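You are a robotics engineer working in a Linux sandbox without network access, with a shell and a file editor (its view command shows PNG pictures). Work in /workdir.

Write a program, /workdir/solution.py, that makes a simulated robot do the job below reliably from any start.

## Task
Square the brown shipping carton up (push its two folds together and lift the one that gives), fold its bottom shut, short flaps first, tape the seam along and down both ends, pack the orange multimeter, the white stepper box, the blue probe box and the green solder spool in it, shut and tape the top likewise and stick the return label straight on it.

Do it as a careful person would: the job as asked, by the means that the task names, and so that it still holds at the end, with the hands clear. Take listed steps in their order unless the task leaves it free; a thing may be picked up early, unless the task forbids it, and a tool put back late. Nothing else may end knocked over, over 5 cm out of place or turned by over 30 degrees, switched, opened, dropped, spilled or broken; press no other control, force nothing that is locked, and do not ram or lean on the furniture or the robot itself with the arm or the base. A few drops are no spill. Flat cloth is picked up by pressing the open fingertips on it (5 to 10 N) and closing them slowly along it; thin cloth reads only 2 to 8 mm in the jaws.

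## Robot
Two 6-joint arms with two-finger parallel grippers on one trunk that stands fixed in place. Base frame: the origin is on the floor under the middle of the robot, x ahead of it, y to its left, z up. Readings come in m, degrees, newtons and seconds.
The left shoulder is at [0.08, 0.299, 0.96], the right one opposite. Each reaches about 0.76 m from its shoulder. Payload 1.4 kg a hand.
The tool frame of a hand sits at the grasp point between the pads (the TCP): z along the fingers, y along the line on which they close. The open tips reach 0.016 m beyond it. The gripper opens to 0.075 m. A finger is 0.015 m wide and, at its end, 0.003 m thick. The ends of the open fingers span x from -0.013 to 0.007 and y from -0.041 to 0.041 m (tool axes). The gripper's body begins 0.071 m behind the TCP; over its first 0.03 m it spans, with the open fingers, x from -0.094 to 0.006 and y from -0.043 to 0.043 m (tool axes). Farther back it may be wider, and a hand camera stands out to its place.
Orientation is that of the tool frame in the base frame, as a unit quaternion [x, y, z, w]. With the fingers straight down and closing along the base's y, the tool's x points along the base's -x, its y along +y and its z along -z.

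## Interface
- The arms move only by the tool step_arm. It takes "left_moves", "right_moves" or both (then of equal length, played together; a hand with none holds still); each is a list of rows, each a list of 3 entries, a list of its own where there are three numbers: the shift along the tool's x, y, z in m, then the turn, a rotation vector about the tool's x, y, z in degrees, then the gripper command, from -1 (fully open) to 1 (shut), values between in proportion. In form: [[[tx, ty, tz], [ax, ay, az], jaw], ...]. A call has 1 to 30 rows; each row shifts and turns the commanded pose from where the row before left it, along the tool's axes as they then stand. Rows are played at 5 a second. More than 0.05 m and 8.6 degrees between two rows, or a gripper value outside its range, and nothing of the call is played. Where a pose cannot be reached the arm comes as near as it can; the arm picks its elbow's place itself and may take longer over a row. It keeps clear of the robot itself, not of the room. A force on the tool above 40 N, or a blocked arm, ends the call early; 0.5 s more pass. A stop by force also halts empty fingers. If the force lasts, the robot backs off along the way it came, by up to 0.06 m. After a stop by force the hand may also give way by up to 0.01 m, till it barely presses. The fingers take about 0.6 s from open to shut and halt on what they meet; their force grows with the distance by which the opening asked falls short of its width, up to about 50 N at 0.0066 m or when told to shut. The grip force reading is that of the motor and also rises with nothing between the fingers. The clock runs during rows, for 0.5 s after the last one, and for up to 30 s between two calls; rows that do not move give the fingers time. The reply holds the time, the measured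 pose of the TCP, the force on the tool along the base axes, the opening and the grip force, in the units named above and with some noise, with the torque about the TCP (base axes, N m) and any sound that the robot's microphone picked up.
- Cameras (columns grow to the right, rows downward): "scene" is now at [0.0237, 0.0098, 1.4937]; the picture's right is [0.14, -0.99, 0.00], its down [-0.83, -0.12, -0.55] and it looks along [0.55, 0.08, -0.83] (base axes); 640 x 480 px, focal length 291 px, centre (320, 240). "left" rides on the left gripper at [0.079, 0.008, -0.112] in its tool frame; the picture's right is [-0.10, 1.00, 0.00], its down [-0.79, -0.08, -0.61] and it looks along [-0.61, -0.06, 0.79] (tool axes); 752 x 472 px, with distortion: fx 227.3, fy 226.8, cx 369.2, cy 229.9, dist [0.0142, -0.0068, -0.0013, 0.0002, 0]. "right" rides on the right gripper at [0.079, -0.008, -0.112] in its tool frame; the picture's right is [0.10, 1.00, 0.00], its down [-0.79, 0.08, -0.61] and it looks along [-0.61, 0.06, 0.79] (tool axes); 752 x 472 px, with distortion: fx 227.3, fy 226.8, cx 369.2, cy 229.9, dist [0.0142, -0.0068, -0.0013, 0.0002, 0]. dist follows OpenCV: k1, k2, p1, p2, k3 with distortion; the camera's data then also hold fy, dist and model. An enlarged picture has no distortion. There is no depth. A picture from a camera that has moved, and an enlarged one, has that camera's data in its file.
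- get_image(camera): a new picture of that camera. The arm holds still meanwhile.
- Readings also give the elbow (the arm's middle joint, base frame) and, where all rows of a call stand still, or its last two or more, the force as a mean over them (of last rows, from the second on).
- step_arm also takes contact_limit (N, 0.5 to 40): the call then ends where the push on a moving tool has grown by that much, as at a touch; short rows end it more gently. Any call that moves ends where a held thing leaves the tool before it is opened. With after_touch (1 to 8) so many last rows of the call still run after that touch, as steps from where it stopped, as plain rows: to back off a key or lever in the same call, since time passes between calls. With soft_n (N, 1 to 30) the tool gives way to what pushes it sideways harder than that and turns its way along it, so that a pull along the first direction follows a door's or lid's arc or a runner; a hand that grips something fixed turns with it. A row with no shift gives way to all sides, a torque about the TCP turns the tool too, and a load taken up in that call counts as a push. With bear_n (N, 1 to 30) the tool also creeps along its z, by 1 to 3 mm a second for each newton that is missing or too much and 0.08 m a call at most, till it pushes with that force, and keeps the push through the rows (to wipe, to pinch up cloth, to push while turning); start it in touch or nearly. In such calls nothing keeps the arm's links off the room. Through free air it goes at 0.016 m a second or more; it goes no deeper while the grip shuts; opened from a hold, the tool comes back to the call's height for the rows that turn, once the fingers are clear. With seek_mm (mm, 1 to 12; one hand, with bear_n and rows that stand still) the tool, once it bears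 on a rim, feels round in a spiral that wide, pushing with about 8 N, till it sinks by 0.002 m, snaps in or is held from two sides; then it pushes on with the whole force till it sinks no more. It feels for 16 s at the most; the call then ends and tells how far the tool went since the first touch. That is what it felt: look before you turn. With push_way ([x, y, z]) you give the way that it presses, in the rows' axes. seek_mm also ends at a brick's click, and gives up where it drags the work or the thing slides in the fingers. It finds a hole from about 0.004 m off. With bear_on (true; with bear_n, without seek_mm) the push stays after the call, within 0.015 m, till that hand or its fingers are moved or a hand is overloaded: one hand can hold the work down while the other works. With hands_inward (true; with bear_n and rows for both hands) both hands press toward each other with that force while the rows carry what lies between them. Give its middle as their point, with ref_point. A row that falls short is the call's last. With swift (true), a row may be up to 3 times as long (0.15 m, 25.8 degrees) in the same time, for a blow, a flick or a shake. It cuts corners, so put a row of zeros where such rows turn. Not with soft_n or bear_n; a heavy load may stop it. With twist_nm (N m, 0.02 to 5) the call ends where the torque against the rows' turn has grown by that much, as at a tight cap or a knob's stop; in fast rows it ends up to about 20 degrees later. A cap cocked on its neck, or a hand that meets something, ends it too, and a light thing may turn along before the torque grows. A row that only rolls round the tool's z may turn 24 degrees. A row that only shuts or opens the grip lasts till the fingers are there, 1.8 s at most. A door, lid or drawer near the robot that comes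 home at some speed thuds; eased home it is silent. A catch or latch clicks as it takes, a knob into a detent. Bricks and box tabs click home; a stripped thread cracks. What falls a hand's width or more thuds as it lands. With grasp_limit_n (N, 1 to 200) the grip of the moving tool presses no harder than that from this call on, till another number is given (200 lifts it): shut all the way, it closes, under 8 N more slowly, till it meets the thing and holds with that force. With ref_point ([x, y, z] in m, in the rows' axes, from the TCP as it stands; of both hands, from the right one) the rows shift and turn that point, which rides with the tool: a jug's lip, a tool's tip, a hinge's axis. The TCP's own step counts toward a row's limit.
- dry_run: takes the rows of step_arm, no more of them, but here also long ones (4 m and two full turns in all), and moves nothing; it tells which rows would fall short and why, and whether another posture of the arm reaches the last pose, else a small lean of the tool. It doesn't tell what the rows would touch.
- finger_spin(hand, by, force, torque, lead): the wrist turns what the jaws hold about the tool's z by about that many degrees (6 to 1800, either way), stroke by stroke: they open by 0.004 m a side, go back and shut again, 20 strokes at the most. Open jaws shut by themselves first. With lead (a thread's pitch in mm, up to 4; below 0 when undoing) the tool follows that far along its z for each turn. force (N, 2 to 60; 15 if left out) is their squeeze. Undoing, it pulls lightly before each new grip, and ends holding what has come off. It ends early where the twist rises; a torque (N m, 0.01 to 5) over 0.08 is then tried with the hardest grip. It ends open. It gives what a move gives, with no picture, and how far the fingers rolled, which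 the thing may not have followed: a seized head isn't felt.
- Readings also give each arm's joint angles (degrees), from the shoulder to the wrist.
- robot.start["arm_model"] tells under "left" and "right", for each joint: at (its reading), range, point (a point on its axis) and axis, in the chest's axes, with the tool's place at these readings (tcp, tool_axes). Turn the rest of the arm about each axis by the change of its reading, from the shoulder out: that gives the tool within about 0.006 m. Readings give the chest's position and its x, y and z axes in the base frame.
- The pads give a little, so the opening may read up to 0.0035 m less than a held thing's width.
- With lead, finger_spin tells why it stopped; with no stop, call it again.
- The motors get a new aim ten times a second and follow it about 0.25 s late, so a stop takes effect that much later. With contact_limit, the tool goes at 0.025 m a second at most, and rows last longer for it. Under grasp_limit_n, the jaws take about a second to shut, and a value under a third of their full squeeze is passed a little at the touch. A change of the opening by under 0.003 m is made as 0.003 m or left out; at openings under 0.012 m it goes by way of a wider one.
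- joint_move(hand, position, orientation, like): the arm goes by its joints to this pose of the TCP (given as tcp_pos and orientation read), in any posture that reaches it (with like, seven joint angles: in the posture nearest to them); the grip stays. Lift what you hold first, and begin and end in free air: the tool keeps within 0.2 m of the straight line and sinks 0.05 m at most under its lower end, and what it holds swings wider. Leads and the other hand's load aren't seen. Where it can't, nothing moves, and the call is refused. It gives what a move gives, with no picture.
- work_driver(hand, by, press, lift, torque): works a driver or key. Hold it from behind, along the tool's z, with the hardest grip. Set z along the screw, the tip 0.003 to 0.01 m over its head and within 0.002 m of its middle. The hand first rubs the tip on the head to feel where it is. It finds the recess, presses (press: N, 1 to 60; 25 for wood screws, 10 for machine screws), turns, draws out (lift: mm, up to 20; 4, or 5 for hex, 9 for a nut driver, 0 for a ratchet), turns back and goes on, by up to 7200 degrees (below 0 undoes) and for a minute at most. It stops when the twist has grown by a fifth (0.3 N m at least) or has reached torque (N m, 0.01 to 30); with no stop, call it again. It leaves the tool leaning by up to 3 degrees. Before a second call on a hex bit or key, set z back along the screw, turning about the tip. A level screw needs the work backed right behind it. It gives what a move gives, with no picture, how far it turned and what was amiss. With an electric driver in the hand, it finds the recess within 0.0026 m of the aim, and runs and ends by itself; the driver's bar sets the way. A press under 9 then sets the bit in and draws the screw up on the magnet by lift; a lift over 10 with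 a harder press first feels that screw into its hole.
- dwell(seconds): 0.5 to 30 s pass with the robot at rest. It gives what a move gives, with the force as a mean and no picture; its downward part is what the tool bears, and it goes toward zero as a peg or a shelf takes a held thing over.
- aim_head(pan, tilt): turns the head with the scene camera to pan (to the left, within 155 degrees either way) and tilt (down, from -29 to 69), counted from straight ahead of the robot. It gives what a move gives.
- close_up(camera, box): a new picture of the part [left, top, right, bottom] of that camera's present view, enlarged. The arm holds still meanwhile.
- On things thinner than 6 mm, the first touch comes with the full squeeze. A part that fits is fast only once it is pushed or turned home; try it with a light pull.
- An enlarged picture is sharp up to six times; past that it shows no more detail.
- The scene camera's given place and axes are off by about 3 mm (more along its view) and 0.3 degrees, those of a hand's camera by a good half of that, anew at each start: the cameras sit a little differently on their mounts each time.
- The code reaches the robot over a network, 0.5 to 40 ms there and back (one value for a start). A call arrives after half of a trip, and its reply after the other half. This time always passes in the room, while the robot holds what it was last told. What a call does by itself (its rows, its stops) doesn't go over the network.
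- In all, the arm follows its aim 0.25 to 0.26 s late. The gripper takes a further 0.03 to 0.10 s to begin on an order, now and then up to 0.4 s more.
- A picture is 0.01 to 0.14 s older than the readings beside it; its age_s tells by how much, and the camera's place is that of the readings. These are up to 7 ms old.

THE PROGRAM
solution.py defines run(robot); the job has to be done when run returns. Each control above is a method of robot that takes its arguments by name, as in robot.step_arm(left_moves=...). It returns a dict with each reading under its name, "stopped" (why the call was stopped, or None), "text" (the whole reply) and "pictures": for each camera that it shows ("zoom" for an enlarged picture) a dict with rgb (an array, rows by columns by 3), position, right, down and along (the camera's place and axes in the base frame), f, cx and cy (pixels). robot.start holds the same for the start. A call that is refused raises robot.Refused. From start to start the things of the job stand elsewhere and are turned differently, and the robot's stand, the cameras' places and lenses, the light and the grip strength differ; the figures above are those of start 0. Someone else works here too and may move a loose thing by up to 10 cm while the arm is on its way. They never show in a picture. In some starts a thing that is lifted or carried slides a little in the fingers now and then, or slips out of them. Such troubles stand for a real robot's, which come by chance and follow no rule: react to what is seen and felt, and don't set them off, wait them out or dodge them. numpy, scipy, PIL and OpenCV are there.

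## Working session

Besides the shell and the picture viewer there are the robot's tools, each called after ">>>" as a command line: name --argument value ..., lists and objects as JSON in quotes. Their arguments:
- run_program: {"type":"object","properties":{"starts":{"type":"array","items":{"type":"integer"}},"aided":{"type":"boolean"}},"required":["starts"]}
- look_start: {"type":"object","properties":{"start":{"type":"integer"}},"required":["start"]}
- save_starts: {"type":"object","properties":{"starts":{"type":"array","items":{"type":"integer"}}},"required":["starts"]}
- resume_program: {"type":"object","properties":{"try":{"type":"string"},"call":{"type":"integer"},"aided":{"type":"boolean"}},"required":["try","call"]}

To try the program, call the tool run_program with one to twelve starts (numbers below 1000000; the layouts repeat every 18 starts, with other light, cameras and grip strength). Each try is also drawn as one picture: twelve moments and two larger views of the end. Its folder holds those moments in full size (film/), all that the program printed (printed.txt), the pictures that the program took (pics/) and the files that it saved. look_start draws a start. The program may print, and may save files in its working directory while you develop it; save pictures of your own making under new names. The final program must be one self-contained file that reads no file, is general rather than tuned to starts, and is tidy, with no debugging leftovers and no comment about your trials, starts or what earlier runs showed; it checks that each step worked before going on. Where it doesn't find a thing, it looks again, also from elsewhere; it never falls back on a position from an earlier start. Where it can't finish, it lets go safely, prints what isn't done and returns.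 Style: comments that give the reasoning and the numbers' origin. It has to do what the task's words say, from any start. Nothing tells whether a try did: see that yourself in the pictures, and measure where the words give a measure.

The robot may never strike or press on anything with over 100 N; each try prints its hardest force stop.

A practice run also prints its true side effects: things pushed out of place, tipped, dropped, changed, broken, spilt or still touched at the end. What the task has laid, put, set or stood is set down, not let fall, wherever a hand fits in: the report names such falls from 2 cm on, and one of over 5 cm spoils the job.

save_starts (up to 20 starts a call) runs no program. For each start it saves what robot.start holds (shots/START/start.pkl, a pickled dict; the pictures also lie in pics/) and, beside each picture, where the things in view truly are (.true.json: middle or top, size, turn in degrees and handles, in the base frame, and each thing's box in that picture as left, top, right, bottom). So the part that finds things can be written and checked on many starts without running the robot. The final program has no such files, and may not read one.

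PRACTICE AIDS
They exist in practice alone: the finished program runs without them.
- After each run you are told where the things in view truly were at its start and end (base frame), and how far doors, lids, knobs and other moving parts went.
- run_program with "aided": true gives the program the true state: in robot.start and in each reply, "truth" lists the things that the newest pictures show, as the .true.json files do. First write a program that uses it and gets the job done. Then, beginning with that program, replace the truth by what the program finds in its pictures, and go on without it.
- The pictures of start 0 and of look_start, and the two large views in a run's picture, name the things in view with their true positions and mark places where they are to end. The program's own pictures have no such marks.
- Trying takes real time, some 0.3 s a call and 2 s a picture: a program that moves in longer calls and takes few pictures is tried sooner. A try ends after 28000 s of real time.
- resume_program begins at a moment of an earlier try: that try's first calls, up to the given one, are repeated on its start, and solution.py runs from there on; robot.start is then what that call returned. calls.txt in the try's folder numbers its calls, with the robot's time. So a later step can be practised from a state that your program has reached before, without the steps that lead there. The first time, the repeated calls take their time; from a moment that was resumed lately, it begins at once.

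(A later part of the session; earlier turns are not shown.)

```bash
cd /workdir && cat src/shape.py src/main.py
```

```text
from find import *


def note(rig, **changes):
    """Tell the world model what has just been done to the carton."""
    rig.world["carton"] = replace(rig.world["carton"], **changes)
    return rig.world["carton"]


def work_place(rig, ahead, left, yaw):
    return dict(x=rig.place[0] + ahead, y=rig.place[1] + left, yaw=yaw)


def taping_place(rig):
    """The seam points at the right arm's wrist here, so that the gun can follow it with its handle upright."""
    return work_place(rig, 0, 0, 55.0)


def tumble_place(rig):
    """Where the carton is turned over: far enough out for level hands, short of the leaflet."""
    return dict(x=min(0.5, rig.world["leaflet"].x - 0.1), y=-0.02, yaw=0.0)


def between(box, place, share):
    return replace(box, **{key: getattr(box, key) + share * (value - getattr(box, key)) for key, value in place.items()})


def middle(box):
    return box.T @ pose(-WALL / 2 * UP)


def tumbled(box, pitch, depth, lift):
    """The middle of a carton that is pitched forwards and would, without the lift, just touch the table."""
    low = depth * abs(np.cos(np.radians(pitch))) + (HALF_W + CARD / 2) * abs(np.sin(np.radians(pitch)))
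    return pose((box.x, box.y, TABLE + low + lift), rot(UP, box.yaw) @ rot(LEFT, pitch))


def hover(rig, plan):
    """Bring the hands to the poses and openings that plan(carton) gives. The carton may be moved meanwhile."""
    for _ in range(4):
        poses = plan(rig.world["carton"])
        for hand, (T, width) in poses.items():
            rig.arm[hand].push_at = TIP
            travel(rig, hand, T, jaw_for(width))
        if not carton_moved(rig):
            return rig.world["carton"]
        park(rig, *poses)
        see_carton(rig)
    raise Failed("the carton does not stay in its place")


def pinch(rig, hand, grasp, back, opening=0.04):
    """Take a flap between the jaws at grasp(carton), coming in against back (in the carton's axes)."""
    box = hover(rig, lambda box: {hand: (shifted(grasp(box), box.way(*back)), opening)})
    rig.reach({hand: grasp(box)}, speed=0.015)
    need(0.0012 < rig.shut(hand) < 0.006, "the %s hand has missed its flap" % hand)
    return box


def let_go(rig, hand, back, opening=0.03):
    rig.press({hand: NO_PUSH}, 2)
    rig.open(hand, opening)
    rig.move({hand: shifted(rig.goal(hand), back)}, speed=0.02)


def lift_off(rig, hand, back):
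    start = rig.goal(hand)
    rig.move({hand: [shifted(start, 0.003 * UP)] * 2}, push={hand: NO_PUSH})
    rig.move({hand: shifted(start, back)})


def slide(rig, hand, place):
    """Take the carton, held by a flap, across the table; 3 mm of lift keep its edges from catching."""
    box = rig.world["carton"]
    own = inv(box.T) @ rig.goal(hand)
    path = [between(box, place, share).T @ own for share in np.linspace(0, 1, 7)]
    rig.press({hand: NO_PUSH}, 2)
    rig.move({hand: [shifted(T, 0.003 * UP) for T in path] + path[-1:]}, speed=0.008, turn=3)
    rig.settle(hand)
    note(rig, **place)
    return see_carton(rig)


# Squaring. The left fingertips stand on the table against the left fold; the upper tip of the slightly open right
# hand goes into the groove of the right fold, which is the one that can rise.
PRY_OPENING = 0.013
FOLD_TIP = {"left": vec(0.005, -0.003, 0.016), "right": vec(0.005, PRY_OPENING / 2 + 0.003, 0.016)}


def seat(box):
    """A frame on the table under the middle of the wall that the carton lies on."""
    return pose((box.x, box.y, TABLE), rot(UP, box.yaw)) @ pose(-HALF_W * np.sin(np.radians(box.skew)) * LEFT)


def at_fold(S, hand, style, y, z):
    along, lean, tilt = style
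    R = S[:3, :3] @ rot(AHEAD, -SIDE[hand] * lean) @ rot(LEFT, -tilt) @ axes(-UP, -AHEAD)
    return pose(apply(S, (along, y, z)) - R @ FOLD_TIP[hand], R)


def fold_arc(angle):
    """Where the right fingertip is (across, up) when the right wall has risen by this angle."""
    return -0.108 - 0.15 * np.cos(np.radians(angle)), 0.0035 + 0.15 * np.sin(np.radians(angle))


def fold_ways(box, hand):
    """The hand's ways to work at its fold: the place along the fold, its outward lean and its forward tilt."""
    stations = {"left": [(0.121, 0.003), (0.1, 0.003), (-0.01, 0.015)],
                "right": [(-0.277, 0.0095), fold_arc(45), fold_arc(90), fold_arc(90) - vec(0.11, 0), fold_arc(146) - vec(0.11, 0)]}[hand]
    return [(200 * abs(along) + 0.4 * abs(lean - 30) + 0.1 * abs(tilt - 30), hand, [at_fold(seat(box), hand, (along, lean, tilt), *p) for p in stations], (along, lean, tilt))
            for along, lean, tilt in product((0, -0.02), (30, 23), (30, 20, 40, 48))]


def fold_styles(rig, box):
    styles = {hand: best_way(rig, fold_ways(box, hand), PRY_OPENING, skip=("carton", "table")) for hand in HANDS}
    need(all(styles.values()), "there is no room at the carton's folds")
    return styles


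def flat_place(rig):
    """Where the flat carton is best squared: straight, in the middle of the arms' reach, with room beside both folds."""
    box, others = rig.world["carton"], on_top(rig.world, "carton")
    tightest = min(0.006, apart(box, others))
    # The hands keep their poses relative to the carton wherever it lies.
    hands = [[(cost, moved_balls(inv(seat(box)) @ poses[0], hand_balls(hand, PRY_OPENING))) for cost, _, poses, _ in fold_ways(box, hand)] for hand in HANDS]
    best = (np.inf, None)
    places = [(150 * abs(x - 0.48) + 40 * abs(y - 0.04) + 0.3 * abs(yaw), dict(x=x, y=y, yaw=yaw))
              for x, y, yaw in product(np.arange(0.42, 0.5, 0.015), np.arange(-0.07, 0.16, 0.0125), (0, -8, 8, -15, 15))]
    for cost, place in sorted(places, key=lambda pair: pair[0]):
        moved = replace(box, **place)
        cost += 1000 * max(0, 0.02 - apart(moved, others))
        for ways in hands:
            if cost < best[0]:
                cost += min(extra + 1000 * max(0, 0.01 - clearance(moved_balls(seat(moved), balls), others)) for extra, balls in ways)
        if cost < best[0]:
            cost += 3000 * max(0, tightest - min(apart(between(box, place, share), others) for share in (0.15, 0.3, 0.6)))
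            best = min(best, (cost, place), key=lambda pair: pair[0])
    return best[1]


def drag_flat(rig):
    """Pull the flat carton into place under the edges of the open pads, which grip it better than the table does."""
    def fingers(box, hand, lean, tilt, z=0.0):
        frame = pose((box.x, box.y, TABLE + 3 * CARD + z), rot(UP, box.yaw))
        return leaning(frame @ pose(R=rot(UP, 90)), apply(frame, (-0.02, 0.03 * SIDE[hand], 0)), lean, SIDE[hand] * tilt, own=vec(0.004, 0, 0.016))

    for _ in range(3):
        box, place = rig.world["carton"], flat_place(rig)
        if same_place(box, replace(box, **place), 0.012):
            break
        ways = [(0.2 * abs(lean - 25) + 0.5 * tilt, hand, [fingers(b, hand, lean, tilt) for b in (box, replace(box, **place))], (hand, lean, tilt))
                for hand, lean, tilt in product(HANDS, (15, 25, 35), (0,))]
        style = best_way(rig, ways, MAX_OPENING, skip=("carton", "table"))
        need(style, "no hand reaches the flat carton")
        hand = style[0]
        box = hover(rig, lambda box: {hand: (fingers(box, *style, 0.05), MAX_OPENING)})
        rig.reach({hand: fingers(box, *style, 0.012)})
        rig.move({hand: [fingers(box, *style)] * 3}, speed=0.005, push={hand: -6 * UP})
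        # Friction takes some 3 N, by which the soft arm would fall short.
        shift = vec(place["x"] - box.x, place["y"] - box.y, 0)
        pull = 3 * shift / max(0.02, np.linalg.norm(shift)) - 6 * UP
        rig.move({hand: [fingers(between(box, place, share), *style) for share in (0.1, 0.4, 0.7, 1, 1)]}, speed=0.008, turn=3, push={hand: [pull] * 5})
        rig.press({hand: -2 * UP})
        lift_off(rig, hand, 0.05 * UP)
        note(rig, **place)
        park(rig, hand)
        see_carton(rig, "skew", otherwise=box)


def square_up(rig):
    box = see_carton(rig, "skew")
    if abs(box.skew) < 12:
        return
    if box.skew == FLAT:
        drag_flat(rig)
        box = rig.world["carton"]
    risen = max(0.0, 90 + box.skew)
    start = {"left": vec(0.106, 0.003), "right": vec(-0.2615, 0.0095) if risen < 8 else vec(*fold_arc(risen))}

    def tips(box, style, out, up):
        return {h: at_fold(seat(box), h, style[h], *(start[h] + (SIDE[h] * out, up))) for h in HANDS}

    def squeeze(force, left_down, right_down):
        return {"left": S[:3, :3] @ vec(0, -force, -left_down), "right": S[:3, :3] @ vec(0, force, -right_down)}

    box = hover(rig, lambda box: {h: (T, PRY_OPENING * (h == "right")) for h, T in tips(box, fold_styles(rig, box), 0.016, 0.05).items()})
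    S, style = seat(box), fold_styles(rig, box)
    for hand in HANDS:
        rig.arm[hand].push_at = FOLD_TIP[hand]
    rig.reach(tips(box, style, 0.015, 0.015), speed=0.015)
    rig.reach(tips(box, style, 0.015, 0.005))
    rig.move({h: [T] * 3 for h, T in tips(box, style, 0.014, 0).items()}, push=squeeze(0, 2, 2), may_stop=True)
    seated = tips(box, style, 0, 0)
    rig.move(seated, speed=0.003, push=squeeze(3, 2, 2), may_stop=True)
    # The fingertip snaps into the groove at about 5 N, which may set off a force stop. The flat creases then hold
    # until the squeeze is some 15 N with the fold lifted by a centimetre.
    for force, lift in ((5, 0), (6.5, 0), (8, 0), (8, 1), (11, 1), (13, 1), (15, 1), (17, 1), (19, 1)):
        if apply(inv(S) @ rig.at("right"), FOLD_TIP["right"])[2] < 0.022:
            rig.move({"left": [seated["left"]] * 4, "right": [shifted(seated["right"], 0.012 * lift * UP)] * 4}, push=squeeze(force, 6, 2 - 2 * lift), may_stop=True)
    # The squeeze has shifted the carton a little: the left fingertips tell where its fold is now.
    S = S @ pose((apply(inv(S) @ rig.at("left"), FOLD_TIP["left"])[1] - 0.1015) * LEFT)

    def swing_wall(angles, forces, left=None, bear=0.0, down=0.0):
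        # The push leads from the rising fold to the anchored one, so that the carton is neither lifted nor dragged.
        leads = [force * unit((0, 0.22 + 0.15 * np.cos(a), -0.15 * np.sin(a))) for a, force in zip(np.radians(angles), forces)]
        paths = {"right": [at_fold(S, "right", style["right"], *fold_arc(a)) for a in angles]}
        if left is not None:
            paths["left"] = [at_fold(S, "left", style["left"], *left)] * len(angles)
        rig.move(paths, speed=0.008, push={"right": [S[:3, :3] @ lead - down * UP for lead in leads],
                                           "left": [S[:3, :3] @ vec(0, -0.7 * lead[1], -bear) for lead in leads]})

    for angles in ((12, 12, 20, 20, 30), (45, 60, 75, 90, 90)):
        angles = np.maximum(angles, risen)
        swing_wall(angles, np.interp(angles, (12, 20, 30, 45, 60, 75), (16, 13, 9, 7, 5, 4)), (0.1005, 0.003), bear=6)
        note(rig, skew=angles[-1] - 90.0)
        note(rig, **dict(zip("xy", apply(S, HALF_W * np.sin(np.radians(angles[-1] - 90)) * LEFT))))
        need(see_carton(rig, "skew").skew + 90 > angles[-1] - 15, "the carton has not opened")
    # The creases spring back by some 55 degrees, so they are bent as far past square. To have room for that, the carton
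    # first goes to the right end of the patch that it lay on.
    swing_wall([90] * 2, [3] * 2, (0.1035, 0.003))
    swing_wall([90] * 2, [3] * 2, (0.1025, 0.015))
    S = S @ pose(-0.11 * LEFT)
    swing_wall([90] * 2, [3] * 2, (0.1005, 0.015))
    swing_wall([92] * 2, [2] * 2, down=5)
    rig.move({"left": [at_fold(S, "left", style["left"], *p) for p in ((0.12, 0.035), (0.21, 0.14))]}, push={"left": NO_PUSH})
    swing_wall((105, 120, 135, 146, 146, 146), [2] * 6, down=4)
    swing_wall((130, 115, 100, 85, 70), [0] * 5)
    rig.move({"right": shifted(rig.goal("right"), S[:3, :3] @ vec(0, -0.03, 0.06))})
    note(rig, x=S[0, 3], y=S[1, 3], skew=-6.0)
    park(rig, *HANDS)
    need(abs(see_carton(rig, "skew").skew) < 12, "the carton has not stayed square")


def raising(box, place, hand, lean, pitch):
    """The grasp on the upper long flap of the lying carton, and the path that stands it up with that end on top.
    The hand comes pitched down a little; as its jaws shut, the carton tips by as much on its far edge."""
    def own(pitch):
        return inv(middle(box)) @ leaning(box.T, box.on_flap("far", 0, 0.045, 0, SIDE[hand] * (lean - 25) / 1000), SIDE[hand] * lean, pitch, 90 - 90 * SIDE[hand])

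    depth = WALL / 2 + (CARD / 2 if box.under else FLAP)
    edge = apply(middle(box), (-HALF_W - CARD / 2, 0, -depth))
    x, y, _ = edge + rot(box.way(y=1), pitch) @ (middle(box)[:3, 3] - edge)
    path = [tumbled(between(replace(box, x=x, y=y), place, min(1, 1.3 * share)), (pitch - 90) * (1 - share), depth,
                    0.025 * abs(np.sin(np.pi * share)) ** 0.6) @ own(0) for share in np.linspace(0, 1, 9)]
    grasp = shifted(middle(box) @ own(pitch), -0.003 * UP)
    return [shifted(grasp, box.way(0.012, 0.03 * SIDE[hand], 0.04)), grasp] + path


def stand_up(rig):
    box = see_carton(rig, "skew", otherwise=replace(rig.world["carton"], lying=False))
    if not box.lying:
        return
    place = work_place(rig, -0.015, 0.03, 0.0)
    ways = [(abs(pitch - 15) + 0.1 * abs(lean - 40), hand, raising(box, place, hand, lean, pitch), (hand, lean, pitch))
            for hand, lean, pitch in product(HANDS, (25, 35, 45, 55, 62), (10, 15, 20, 25))]
    way = best_way(rig, ways, 0.05, skip=("carton",))
    need(way, "no hand can raise the carton where it lies")
    hand = way[0]
    box = pinch(rig, hand, lambda box: raising(box, place, *way)[1], (0.012, 0.03 * SIDE[hand], 0.04), 0.05)
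    rig.move({hand: raising(box, place, *way)[2:]}, speed=0.01, turn=4)
    rig.settle(hand)
    let_go(rig, hand, note(rig, lying=False, **place).way(0, 0.02 * SIDE[hand], 0.06))
    park(rig, hand)
    need(not see_carton(rig, "skew", otherwise=replace(box, **place)).lying, "the carton has not stood up")


def clasp(rig, spot, pitches, places):
    """Squeeze the carton with 8 N at a spot (x, z from its middle) of both end walls, and take its middle through the
    places(carton). Each open hand, pitched by the first of the pitches that suits it, straddles an edge, so that it
    bears with its outer pad, which grips where the backs of the fingers would slide."""
    pads = {hand: vec(-0.0015, SIDE[hand] * MAX_OPENING / 2, 0.016) for hand in HANDS}

    def own(hand, pitch, out):
        R = rot(LEFT, pitch) @ rot(UP, -SIDE[hand] * 36) @ axes(AHEAD, -UP)
        return pose(vec(spot[0], 0, spot[1]) + rot(LEFT, pitch) @ vec(-0.4 * out, SIDE[hand] * (HALF_L + CARD / 2 + out), 0) - R @ pads[hand], R)

    def both(C, out):
        return {hand: C @ own(hand, pitch[hand], out) for hand in HANDS}

    pitch = {hand: best_way(rig, [(cost, hand, [C @ own(hand, angle, 0) for C in places(rig.world["carton"])], angle) for cost, angle in enumerate(pitches)],
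                            MAX_OPENING, skip=("carton",)) for hand in HANDS}
    need(all(pitch.values()), "the hands cannot clasp the carton")
    box = hover(rig, lambda box: {h: (shifted(T, 0.06 * UP), MAX_OPENING) for h, T in both(middle(box), 0.03).items()})
    path = places(box)
    for hand in HANDS:
        rig.arm[hand].push_at = pads[hand]
    rig.reach({h: [T, both(middle(box), 0.012)[h]] for h, T in both(middle(box), 0.025).items()}, speed=0.02)
    rig.move(both(middle(box), 0), speed=0.004)
    rig.press({h: -SIDE[h] * box.way(y=8) for h in HANDS}, 4)
    rig.move({h: [both(C, 0)[h] for C in path] for h in HANDS}, speed=0.008, turn=3, push={h: [-SIDE[h] * 8 * C[:3, 1] for C in path] for h in HANDS})
    rig.press(dict.fromkeys(HANDS, NO_PUSH), 4)
    rig.move(both(path[-1], 0.025), speed=0.008)
    rig.move({h: shifted(T, 0.08 * UP) for h, T in both(path[-1], 0.035).items()})


def swivel(rig, place):
    """Turn the shut carton on the table, and then shift it."""
    def places(box):
        turned = [replace(box, yaw=yaw) for yaw in np.linspace(box.yaw, place["yaw"], 6)]
        return [middle(b) for b in turned + [replace(box, **place)]]

    clasp(rig, (0.024 - HALF_W, 0.022), (60, 40, 30, 22), places)
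    note(rig, **place)
    park(rig, *HANDS)
    return see_carton(rig)


def in_taping_place(rig, within):
    return same_place(rig.world["carton"], Carton(**taping_place(rig)), within, 300 * within)


def bring_back(rig, within):
    """Put a carton that has no upright flap to be held by back in its place, should it have been moved."""
    see_carton(rig, "far", "near")
    if not in_taping_place(rig, within):
        swivel(rig, taping_place(rig))
        need(in_taping_place(rig, within), "the carton is not back in its place")


def tip_over(rig):
    """Lay the carton, taped end up, on its far side. Held near its near side, it swings up to 30 degrees ahead of the
    hands, so these turn by only 65 degrees and then let it down flat."""
    def tipped(box):
        return Carton(box.x - 0.04, box.y, box.yaw, -box.skew, lying=True, under=90)

    def places(box):
        steps = [(pitch, 0.02) for pitch in (0, 10, 20, 30, 45, 55, 65)] + [(65, 0), (65, -0.038)]
        return [tumbled(replace(box, x=box.x - 0.02 * pitch / 65), pitch, WALL / 2 + FLAP, lift) for pitch, lift in steps]

    box = rig.world["carton"]
    if box.lying or (box := see_carton(rig, otherwise=tipped(box))).lying:
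        return
    if not same_place(box, replace(box, **tumble_place(rig)), 0.03):
        need(abs(swivel(rig, tumble_place(rig)).yaw) < 12, "the carton has not turned")
    clasp(rig, (0.03 - HALF_W, -0.005), (15, 20, 25), places)
    box = rig.world["carton"]
    rig.world["carton"] = tipped(box)
    park(rig, *HANDS)
    need(see_carton(rig, otherwise=box).lying, "the carton has not tipped over")
from label import *


def touch_table(rig):
    """The cameras leave the heights a few millimetres off: each hand feels for the table near the carton."""
    heights = {}
    for hand in HANDS:
        def finger(x, y, z):
            return tool((x, y, TABLE + z), (0.2, 0, -1))

        places = [(x, SIDE[hand] * y) for x, y in product(np.arange(0.3, 0.6, 0.025), np.arange(0, 0.45, 0.025)) if on_table(rig, x, SIDE[hand] * y, 0.02)]
        place = best_way(rig, [(30 * np.hypot(x - 0.45, y), hand, [finger(x, y, 0)], (x, y)) for x, y in places], skip=("table",), enough=(12, 0.02))
        need(place, "the %s hand finds no bare table" % hand)
        travel(rig, hand, finger(*place, 0.05), SHUT)
        rig.reach({hand: finger(*place, 0.012)})
        rig.move({hand: [finger(*place, -0.008)] * 2}, speed=0.003, push={hand: -3 * UP})
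        heights[hand] = apply(rig.at(hand), TIP)[2] - TABLE
        rig.move({hand: finger(*place, 0.05)}, push={hand: NO_PUSH})
        park(rig, hand)
    mean = np.mean(list(heights.values()))
    rig.shift_frame(-mean * UP)
    for hand, height in heights.items():
        rig.arm[hand].base = rig.arm[hand].base + (mean - height) * UP


def get_bearings(rig):
    for hand in HANDS:
        rig.swing(hand, parked(hand))
    rig.reply, rig.head_mount = rig.robot.aim_head(pan=0, tilt=52), np.eye(4)
    rig.overview = rig.look("scene")
    tiles = [look_at(rig, point, 0.29) for point in ((0.62, 0.36, 0.78), (0.62, 0.05, 0.8), (0.62, -0.3, 0.78))]
    need(calibrate(rig, tiles, survey(rig)) < 1, "the cameras and the arms do not agree")


def find_all(rig):
    rig.overview = rig.look("scene")
    survey_table(rig)
    leaflet = find_anywhere(rig, "leaflet", Leaflet(0, 0, 0), lambda x, y: on_table(rig, x, y, 0.25), 15)
    # Its drawings have the carton's colour.
    rig.drawings = grown((tint(rig, rig.overview, "card", None) > 0) & painted(rig.overview, [(leaflet.blocks()[0], 1)]), 1)
    find_anywhere(rig, "carton", Carton(0, 0, 0, FLAT, lying=True), lambda x, y: on_table(rig, x, y, 0.03), 45)
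    for name in ("gun", "feeder", *ITEMS):
        find(rig, name)
    choose_place(rig)


def choose_place(rig):
    # The carton is worked on as near as lets it stand wholly on the table, and a little to the right for the gun's sake.
    rig.place = np.clip(rig.table_edge + 0.125, 0.445, 0.47), -0.03


def clear_hands(rig):
    """After a mishap: let go of the carton, set down what is carried, and take both hands away."""
    for hand in HANDS:
        arm = rig.arm[hand]
        if arm.held in ("gun", *ITEMS) and rig.width(hand) < 0.01:
            arm.empty()
        if not np.allclose(rig.goal(hand), parked(hand), atol=0.01):
            rig.press({hand: NO_PUSH}, may_stop=True)
            if arm.jaw == SHUT and not arm.held and rig.width(hand) > 0.001:
                rig.open(hand, min(MAX_OPENING, rig.width(hand) + 0.02))
            rig.move({hand: shifted(rig.goal(hand), 0.05 * UP - 0.03 * rig.goal(hand)[:3, 2])}, speed=0.012, may_stop=True)
    for hand in sorted(HANDS, key=lambda hand: bool(rig.arm[hand].held)):
        if rig.arm[hand].held == "gun":
            put_gun(rig, gun_rest(rig))
        elif rig.arm[hand].held in ITEMS:
            lay_ready(rig, hand, *rig.carried)
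        park(rig, hand)


def give_up(rig):
    """Whatever could not be put away is lowered where it is, until it rests, and let go."""
    for hand in HANDS:
        if rig.arm[hand].held in ("gun", *ITEMS):
            with suppress(Failed, rig.robot.Refused):
                while rig.miss(hand)[2] < 0.012 and rig.goal(hand)[2, 3] > TABLE:
                    rig.move({hand: [shifted(rig.goal(hand), -0.01 * UP)] * 2})
                rig.open(hand, MAX_OPENING)
                rig.move({hand: backed(rig.goal(hand), 0.08)})


def shut_top_short_flaps(rig):
    if rig.world["carton"].left < 45:
        turn_open_carton(rig, work_place(rig, -0.015, 0.03, 0.0))
    shut_short_flaps(rig)


def job():
    def shutting(end):
        return [("crease the %s's long flaps" % end, shut_long_flaps), ("tape the " + end, tape_seam)]

    return [("feel for the table", touch_table), ("square the carton up", square_up), ("stand it up, bottom on top", stand_up),
            ("lay the tape gun ready", lay_gun_ready), ("fold the bottom's short flaps", shut_short_flaps), *shutting("bottom"),
            ("tip the carton over", tip_over), ("stand it on its bottom", stand_up),
            *[("pack the " + name, partial(pack, name=name)) for name in ITEMS],
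            ("fold the top's short flaps", shut_top_short_flaps), *shutting("top"),
            ("lay the label on", lay_label), ("press it down", press_label), ("put the tape gun back", put_gun_back)]


def attempt(rig, step, tries=3):
    """Every step starts from what it sees, so after a mishap it can simply be begun again."""
    for left in reversed(range(tries)):
        try:
            look_round(rig)
            return step(rig)
        except Failed as mishap:
            print("mishap:", mishap)
            clear_hands(rig)
            if not left:
                raise


def run(robot):
    rig, steps = Rig(robot), [("calibrate the arms", get_bearings), ("find the things", find_all), *job()]
    try:
        while steps:
            attempt(rig, steps[0][1])
            del steps[0]
        print("done")
    except (Failed, robot.Refused) as reason:
        give_up(rig)
        print("stopped because %s; not done: %s" % (reason, "; ".join(name for name, _ in steps)))
```

```bash
cd /workdir && ls runs | tail -12; sed -n 1,60p runs/132_start37/log.txt | cut -c1-190; cat src/devkit.py | sed -n 1,185p
```

```text
124_start31
125_start34
126_start36
126_start37
126_start50
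126_start53
127_start36
128_start50
129_start53
130_start37
131_start37
132_start37
== 1 square the carton up [call 113 t 154]
    see 116 square_up:1442/see_carton:2454 (0.405 -0.042 9.7) sk-88.0 lying f0 n0 -> (0.410 -0.047 9.9) sk-88.0 lying f0 n0 | [0.403, 0.024, 0.742] y-80 t0 
    see 131 drag_flat:1438/see_carton:2454 (0.420 -0.070 0.0) sk-88.0 lying f0 n0 -> (0.427 -0.074 3.3) sk-88.0 lying f0 n0 | [0.428, -0.003, 0.742] y-86 t0 
   1461 135 l:[ -3. 118.  17.] F[ 1. -0.  5.] r:[ -23. -276.   23.] F[-1. -1.  5.] [0.428, -0.003, 0.742] y-86 t0 LW=2 
   1462 139 l:[ -2. 123.   6.] F[-4. -0.  5.] r:[ -24. -274.   12.] F[-3.  2.  6.] [0.428, -0.003, 0.742] y-86 t0 LW=2 
   1463 142 l:[ -1. 120.   3.] F[-6.  4. 10.] r:[ -21. -277.   11.] F[-4. -4. 12.] [0.428, -0.003, 0.742] y-86 t0 LW=2 
   1465 143 l:[ -2. 118.   3.] F[-10.  14.  19.] r:[ -21. -270.   10.] F[ -5. -10.  10.] [0.428, -0.003, 0.742] y-86 t0 LW=2 
   1470 144 l:[ -2. 118.   2.] F[-8. 15. 22.] r:[ -22. -262.   10.] F[-5. -8.  8.] [0.428, -0.003, 0.742] y-86 t0 LW=2 
   1470 145 l:[ -3. 118.   3.] F[-8. 17. 20.] r:[ -23. -258.   10.] F[-4. -7. 10.] [0.429, -0.001, 0.742] y-87 t0 LW=2 
   1470 146 l:[ -2. 117.   3.] F[-10.  18.  21.] r:[ -26. -250.   11.] F[-2. -8.  8.] [0.43, 0.006, 0.742] y-88 t0 LW=2 
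   1470 147 l:[ -3. 117.   3.] F[-10.  18.  22.] r:[ -32. -244.   20.] F[ 2. -6. -7.] [0.43, 0.011, 0.744] y-90 t1 LW=2 
   1470 148 l:[ -3. 116.   3.] F[-9. 21. 21.] r:[ -33. -243.   20.] F[ 2. -8. -6.] [0.43, 0.011, 0.744] y-90 t1 LW=2 
   1470 149 l:[ -2. 115.   4.] F[-9. 22. 20.] r:[ -34. -242.   20.] F[  0. -11.  -7.] [0.429, 0.011, 0.744] y-90 t1 LW=2 
   1470 150 l:[ -2. 115.   4.] F[-8. 25. 21.] r:[ -34. -241.   19.] F[  1. -12.  -5.] [0.429, 0.011, 0.744] y-90 t1 LW=2 
   1470 151 l:[ -3. 114.   4.] F[-7. 24. 18.] r:[ -36. -240.   19.] F[ -0. -14.  -4.] [0.429, 0.01, 0.742] y-90 t0 LW=4 
   1470 152 l:[ -2. 113.   5.] F[-8. 24. 17.] r:[ -36. -240.   19.] F[  2. -17.  -5.] [0.429, 0.01, 0.742] y-90 t0 LW=4 
   1480 153 r:[ -22. -222.   83.] F[ -1. -11.  -3.] l:[ -1. 120.   4.] F[3. 4. 5.] [0.433, 0.012, 0.742] y-88 t0 LW=30 
    see 154 square_up:1488/see_carton:2454 (0.425 -0.052 3.3) sk-60.0 lying f0 n0 -> (0.429 -0.049 1.3) sk-57.1 lying f0 n0 | [0.433, 0.012, 0.742] y-88 t0 LW=30 
   1480 155 r:[-18. -94. 155.] F[-6. -7.  2.] l:[ -0. 121.   4.] F[2. 1. 4.] [0.436, -0.008, 0.743] y-87 t1 LW=98 
    see 156 square_up:1488/see_carton:2454 (0.422 0.014 1.3) sk0.0 lying f0 n0 -> (0.430 0.005 2.5) sk7.7 lying f0 n0 | [0.436, -0.008, 0.743] y-87 t1 LW=98 
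   1480 157 r:[-17. -94. 155.] F[-4. -6.  2.] l:[ -0. 120.   5.] F[ 2. -0. -2.] [0.436, -0.008, 0.744] y-87 t1 LW=99 
   1480 159 r:[-18. -93. 155.] F[-4. -5.  1.] l:[ -5. 120.   7.] F[ 1.  3. -8.] [0.434, -0.008, 0.745] y-86 t2 LW=100 
   1480 161 r:[ -19. -208.  155.] F[-6.  1.  0.] l:[-4.  6. 10.] F[-6.  9.  1.] [0.44, -0.122, 0.746] y-87 t2 LW=100 
   1480 163 r:[ -19. -204.  154.] F[ 0. -4.  7.] [0.44, -0.122, 0.745] y-86 t2 LW=101 
   1496 165 l:[  9. 115. 145.] F[-1. -1. -5.] [0.44, -0.122, 0.742] y-87 t0 LW=101 
   1480 167 r:[ -8. -73. 111.] F[-6. -7. 14.] [0.45, -0.073, 0.742] y-91 t0 LW=135 
   1480 169 r:[ -21. -282.  130.] F[-6.  4.  1.] [0.44, -0.094, 0.742] y-91 t0 LW=86 
   1480 172 r:[ -19. -283.  132.] F[-5.  4.  1.] [0.44, -0.094, 0.742] y-91 t0 LW=86 
   1480 175 r:[-56. -92.  50.] F[-4. -4.  5.] [0.45, 0.005, 0.742] y-105 t0 LW=84 
   1480 177 r:[ -21. -281.  129.] F[-6.  4.  1.] [0.454, 0.007, 0.742] y-104 t0 LW=83 
   1480 180 r:[ -19. -282.  132.] F[-5.  4.  1.] [0.454, 0.007, 0.742] y-104 t0 LW=83 
   1480 183 r:[-56. -91.  50.] F[-3. -4.  4.] [0.455, 0.007, 0.742] y-104 t0 LW=83 
   1480 186 r:[ -20. -281.  133.] F[-6.  4. -0.] [0.462, 0.011, 0.742] y-101 t0 LW=83 
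   1480 189 r:[ -18. -282.  134.] F[-5.  4.  1.] [0.462, 0.011, 0.742] y-101 t0 LW=83 
   1480 192 r:[-56. -90.  52.] F[-3. -3.  4.] [0.462, 0.011, 0.742] y-101 t0 LW=83 
   1480 195 r:[ -21. -281.  131.] F[-5.  5.  1.] [0.464, 0.012, 0.742] y-101 t0 LW=82 
   1480 198 r:[ -19. -282.  133.] F[-5.  4.  1.] [0.464, 0.012, 0.742] y-101 t0 LW=82 
   1502 200 r:[ -16. -312.  199.] F[ 1.  2. -5.] [0.464, 0.012, 0.742] y-101 t0 LW=82 
    see 203 square_up:1505/see_carton:2454 (0.428 -0.096 2.5) sk-6.0 lying f0 n0 -> (0.457 0.005 -10.7) sk-7.4 lying f0 n0 | [0.464, 0.012, 0.742] y-101 t0 
     (0.457 0.005 -10.7) sk-7.4 lying f0 n0 | [0.464, 0.012, 0.742] y-101 t0 
== end [call 204 t 423]
from main import *
import pickle, os, json, time, traceback
np.set_printoptions(precision=3, suppress=True, linewidth=170)
FROM, UNTIL, TRIES, SNAPS, VERBOSE = None, 99, 3, True, False
def log(*a):
    with open('log.txt', 'a') as f:
        f.write(' '.join(str(round(float(x), 4) if isinstance(x, (float, np.floating)) else x) for x in a) + '\n')
_print = print
def print(*a):
    _print(*a); log('  >>', *a)
class Counted:
    def __init__(self, robot, n=0, truth=None):
        self._r, self.n, self.start, self.Refused, self.truth = robot, n, robot.start, robot.Refused, truth or {}
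        self._note(robot.start)
    def _note(self, r):
        for t in r.get('truth', []) or []:
            old = self.truth.get(t['name'])
            self.truth[t['name']] = dict(t, n=self.n)
    def __getattr__(self, name):
        f = getattr(self._r, name)
        def call(**kw):
            self.n += 1
            r = f(**kw); self._note(r)
            if r.get('stopped'): log('  STOPPED call', self.n, where(), r['stopped'][:110])
            for line in r.get('text', '').split('\n'):
                if any(w in line.lower() for w in ('sound', 'short', 'heard', 'out of reach')) and name != 'dry_run' and (VERBOSE or line.strip(' ,').replace('rip', '').strip(' ,') != 'heard:'): log('  NOTE', self.n, where(), line[:60])
            return r
        return call
def where():
    skip = ('call', 'where', 'move', 'play', 'reach', 'settle', 'press', 'attempt', 'run', 'trial', '<lambda>', '<module>', 'wrapped', 'snap', 'log_step')
    return '/'.join([f'{x.name}:{x.lineno}' for x in traceback.extract_stack() if x.filename == where.__code__.co_filename and x.name not in skip][-2:])
class Pk(pickle.Pickler):
    def persistent_id(self, o): return o.__name__ if isinstance(o, type) and globals().get(o.__name__) is o and o.__module__ == Pk.__module__ else None
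class Unpk(pickle.Unpickler):
    def persistent_load(self, n): return globals()[n]
def checkpoint(name, rig):
    robot, rig.robot = rig.robot, None
    with open(f'ck_{name}.pkl', 'wb') as f: Pk(f).dump(dict(n=robot.n, truth=robot.truth, rig=rig))
    rig.robot = robot
def restore(robot, run, name):
    d = Unpk(open(f'/workdir/runs/{run}/ck_{name}.pkl', 'rb')).load()
    d['rig'].robot = Counted(robot, d['n'], d['truth'])
    for a in d['rig'].arm.values(): a.__dict__.setdefault('adrift', False)
    return d['rig']
def save(c, name):
    cv2.imwrite(f's_{name}.png', c.rgb[..., ::-1]); json.dump(dict(K=c.K.tolist(), T=c.T.tolist()), open(f's_{name}.json', 'w'))
    return c
def snap(rig, name, centre=None, half=0.2):
    if centre is None: centre = middle(rig.world['carton'])[:3, 3]
    return save(look_at(rig, np.asarray(centre, float), half), f'{rig.robot.n:04d}_{name}')
def hsnap(rig, name, hand):
    return save(rig.look(hand), f'{rig.robot.n:04d}_{name}')
def show(rig, label, hands=HANDS):
    log('   ', label, f'[{rig.robot.n}]', *[f"{h[0]}: p{rig.at(h)[:3,3]} miss{(rig.miss(h)*1000).round(1)} F{rig.force(h).round(0)} w{rig.width(h)}" for h in hands])
def true_carton(rig):
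    o = ''
    for k, t in rig.robot.truth.items():
        if t['n'] != rig.robot.n: continue
        if 'now' in t and 'carton' in k and (abs(t['now']) > 3 or 'wall' in k) and k.split()[3:] not in (['back', 'wall'], ['right', 'wall']):
            o += ''.join(w[0] for w in k.split()[3:]).upper().replace('F', 'f', 1 * ('front' in k))[:2] + f"={t['now']:.0f} "
        elif k == 'brown shipping carton': o = f"{t['centre']} y{t['yaw']:.0f} t{t['tilt']} " + o
    return o
def brief(b):
    if isinstance(b, Carton): return f"({b.x:.3f} {b.y:.3f} {b.yaw:.1f}) sk{b.skew:.1f}{' lying' * b.lying} f{b.far:.0f} n{b.near:.0f}"
    return f"({b.x:.3f} {b.y:.3f} {b.yaw:.1f})"
_see_carton = see_carton
def see_carton(rig, *a, **k):
    before = rig.world['carton']; b = _see_carton(rig, *a, **k)
    if VERBOSE or not same_place(before, b, 0.015): log('    see', rig.robot.n, where(), brief(before), '->', brief(b), '|', true_carton(rig))
    return b
_clear_hands = clear_hands
def clear_hands(rig):
    show(rig, 'at mishap'); snap(rig, 'mishap', half=0.26)
    for h in HANDS:
        if not np.allclose(rig.goal(h), parked(h), atol=0.01): hsnap(rig, 'mishap_' + h, h)
    log('    ', true_carton(rig))
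    if TRIES == 1: raise Stop
    _clear_hands(rig)
_go_to_aim = Rig.go_to_aim
def go_to_aim(self, hand):
    before = self.lag(hand) - self.arm[hand].bend; _go_to_aim(self, hand)
    if 'swing' not in where() and np.abs(before).max() > 3.5: log('   resync', self.robot.n, where().split('/')[0], hand[0], before.round(), '->', (self.lag(hand) - self.arm[hand].bend).round())
Rig.go_to_aim = go_to_aim
class Stop(Exception): pass
def after(rig, i): pass
def trial(robot):
    steps, first = job(), 0
    if FROM: rig, first = restore(robot, *FROM), int(FROM[1])
    else:
        rig = Rig(Counted(robot)); attempt(rig, get_bearings); attempt(rig, find_all)
        log('found', {k: brief(v) for k, v in rig.world.items() if hasattr(v, 'x')}, 'edge', rig.table_edge)
    for i, (name, step) in list(enumerate(steps))[first:UNTIL + 1]:
        checkpoint(str(i), rig); log(f'== {i} {name} [call {rig.robot.n} t {rig.reply["t"]:.0f}]')
        attempt(rig, step, TRIES)
        if SNAPS and i: snap(rig, f'step{i}'); log('    ', brief(rig.world['carton']), '|', true_carton(rig))
        after(rig, i)
    checkpoint(str(i + 1), rig); log(f'== end [call {rig.robot.n} t {rig.reply["t"]:.0f}]')
def run(robot):
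    try: trial(robot)
    except Stop: pass
    except Failed as e: log('FAILED:', e)
    except Exception: log(traceback.format_exc()[-1500:])
def trace(*names, rows=False):
    """log forces after each move made directly by these functions"""
    plain = Rig.move
    def wrapped(self, paths, *a, **k):
        ok = plain(self, paths, *a, **k)
        w = where()
        if any(n in w.split('/')[-1] for n in names) and not any(x.name == 'settle' for x in traceback.extract_stack()):
            log('   ', w.split('/')[-1], f'[{self.robot.n}]', *[f"{h[0]}: tip{apply(self.at(h), self.arm[h].push_at)} miss{(self.miss(h)*1000).round(0)} F{self.force(h).round(0)}" for h in paths])
        return ok
    Rig.move = wrapped
def trace_local(*names):
    """like trace, in the carton's frame, with the force from the servo lag"""
    plain = Rig.move
    def wrapped(self, paths, *a, **k):
        ok = plain(self, paths, *a, **k)
        w = where()
        if any(n in w.split('/')[-1] for n in names) and not any(x.name == 'settle' for x in traceback.extract_stack()):
            C = self.world['carton'].T; R = C[:3, :3].T
            log('   ', w.split('/')[0][-4:], f'[{self.robot.n}]', *[f"{h[0]}: at{(1000*apply(inv(C) @ self.at(h), self.arm[h].push_at)).round(0)} miss{(R@self.miss(h)*1000).round(0)} F{(R@self.force(h)).round(0)}" for h in paths])
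        return ok
    Rig.move = wrapped
def film(*names, half=0.22):
    """a picture after each move made directly by these functions"""
    plain = Rig.move
    def wrapped(self, paths, *a, **k):
        ok = plain(self, paths, *a, **k)
        w = where().split('/')[-1]
        if any(n in w for n in names) and not any(x.name == 'settle' for x in traceback.extract_stack()):
            snap(self, w.replace(':', ''), half=half)
            log('   ', w, f'[{self.robot.n}]', true_carton(self), *[f"{h[0]}: tip{apply(self.at(h), self.arm[h].push_at)} miss{(self.miss(h)*1000).round(0)} F{self.force(h).round(0)}" for h in paths])
        return ok
    Rig.move = wrapped
def trace_lag(*names):
    plain = Rig.move
    def wrapped(self, paths, *a, **k):
        aims = {h: self.arm[h].aim for h in paths}
        try: return plain(self, paths, *a, **k)
        finally:
            w = where()
            if any(n in w for n in names):
                def d(h):
                    g = inv(self.read(h)) @ self.arm[h].aim
                    return f"{h[0]}: lag{self.lag(h).round(0)} {1000*np.linalg.norm(g[:3,3]):.0f}mm {np.linalg.norm(rotvec(g[:3,:3])):.0f}d"
                log('   ', w.split('/')[0][-4:], f'[{self.robot.n}]', *[d(h) for h in paths])
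    Rig.move = wrapped

def in_hand(rig, hand, label):
    """log the true pose of the held thing in the tool frame, and keep pictures"""
    arm = rig.arm[hand]; T = rig.at(hand)
    snap(rig, 'held_' + label, T[:3, 3], 0.2 if label != 'gun' else 0.3)
    for k, t in rig.robot.truth.items():
        if t['n'] == rig.robot.n and arm.held in k and 'feeder' not in k:
            log('   held', label, rig.robot.n, (1000 * apply(inv(T), t['centre'])).round(0), 'yaw', t['yaw'], 'tilt', t.get('tilt'), 'w', rig.width(hand))
    hsnap(rig, 'heldhand_' + label, hand)
    pickle.dump(dict(T=T, grasp=arm.grasp, w=rig.width(hand), grey=rig.grey, box=rig.world['carton'].__dict__), open(f's_{rig.robot.n:04d}_{label}.pkl', 'wb'))
def watch_held():
    global see_held_gun, see_held_label, still_held, set_down, see_again
    g, l, st, sd, sa = see_held_gun, see_held_label, still_held, set_down, see_again
    def see_held_gun(rig):
        try: g(rig)
        finally: log('   gun', rig.robot.n, (1000 * (apply(inv(rig.arm['right'].grasp), ROLLER) - apply(inv(WORK_GRASP), ROLLER))).round(0))
    def see_held_label(rig, *a):
        T = l(rig, *a); log('   label', rig.robot.n, (1000 * T[:2, 3]).round(0), rotvec(T[:3, :3])[2].round(1)); return T
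    def set_down(rig, hand, item, *a):
        hsnap(rig, 'heldhand_' + item.name.split()[0], hand); return sd(rig, hand, item, *a)
    def see_again(rig, name, cam=None):
        before = rig.world[name]; ok = sa(rig, name, cam)
        if 'go_down_on' in where().split('/')[-1] and (not ok or not same_place(before, rig.world[name], 0.004)) or ok and np.hypot(before.x - rig.world[name].x, before.y - rig.world[name].y) > 0.015:
            log('   again', name, rig.robot.n, where().split('/')[-1], brief(before), brief(rig.world[name]) if ok else 'unseen')
        return ok
def slides(*names):
    """true carton travel along its own axes after each move made by these functions"""
    plain = Rig.move; first = []
    def wrapped(self, paths, *a, **k):
        ok = plain(self, paths, *a, **k)
        w = where()
        if any(n in w.split('/')[-1] for n in names) and not any(x.name == 'settle' for x in traceback.extract_stack()):
            look_at(self, middle(self.world['carton'])[:3, 3], 0.3)
            t = self.robot.truth['brown shipping carton']; C = self.world['carton'].T; R = C[:3, :3].T
            first.append(np.array(t['centre']))
            log('   ', w.split('/')[0][-4:], 'box', (1000 * R @ (first[-1] - first[0]))[:2].round(0), t['yaw'], *[f"{h[0]}:{(1000*apply(inv(C) @ self.at(h), self.arm[h].push_at)).round(0)} m{(R@self.miss(h)*1000).round(0)} F{(R@self.force(h)).round(0)}" for h in paths], self.heard[-22:])
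        return ok
    Rig.move = wrapped
```

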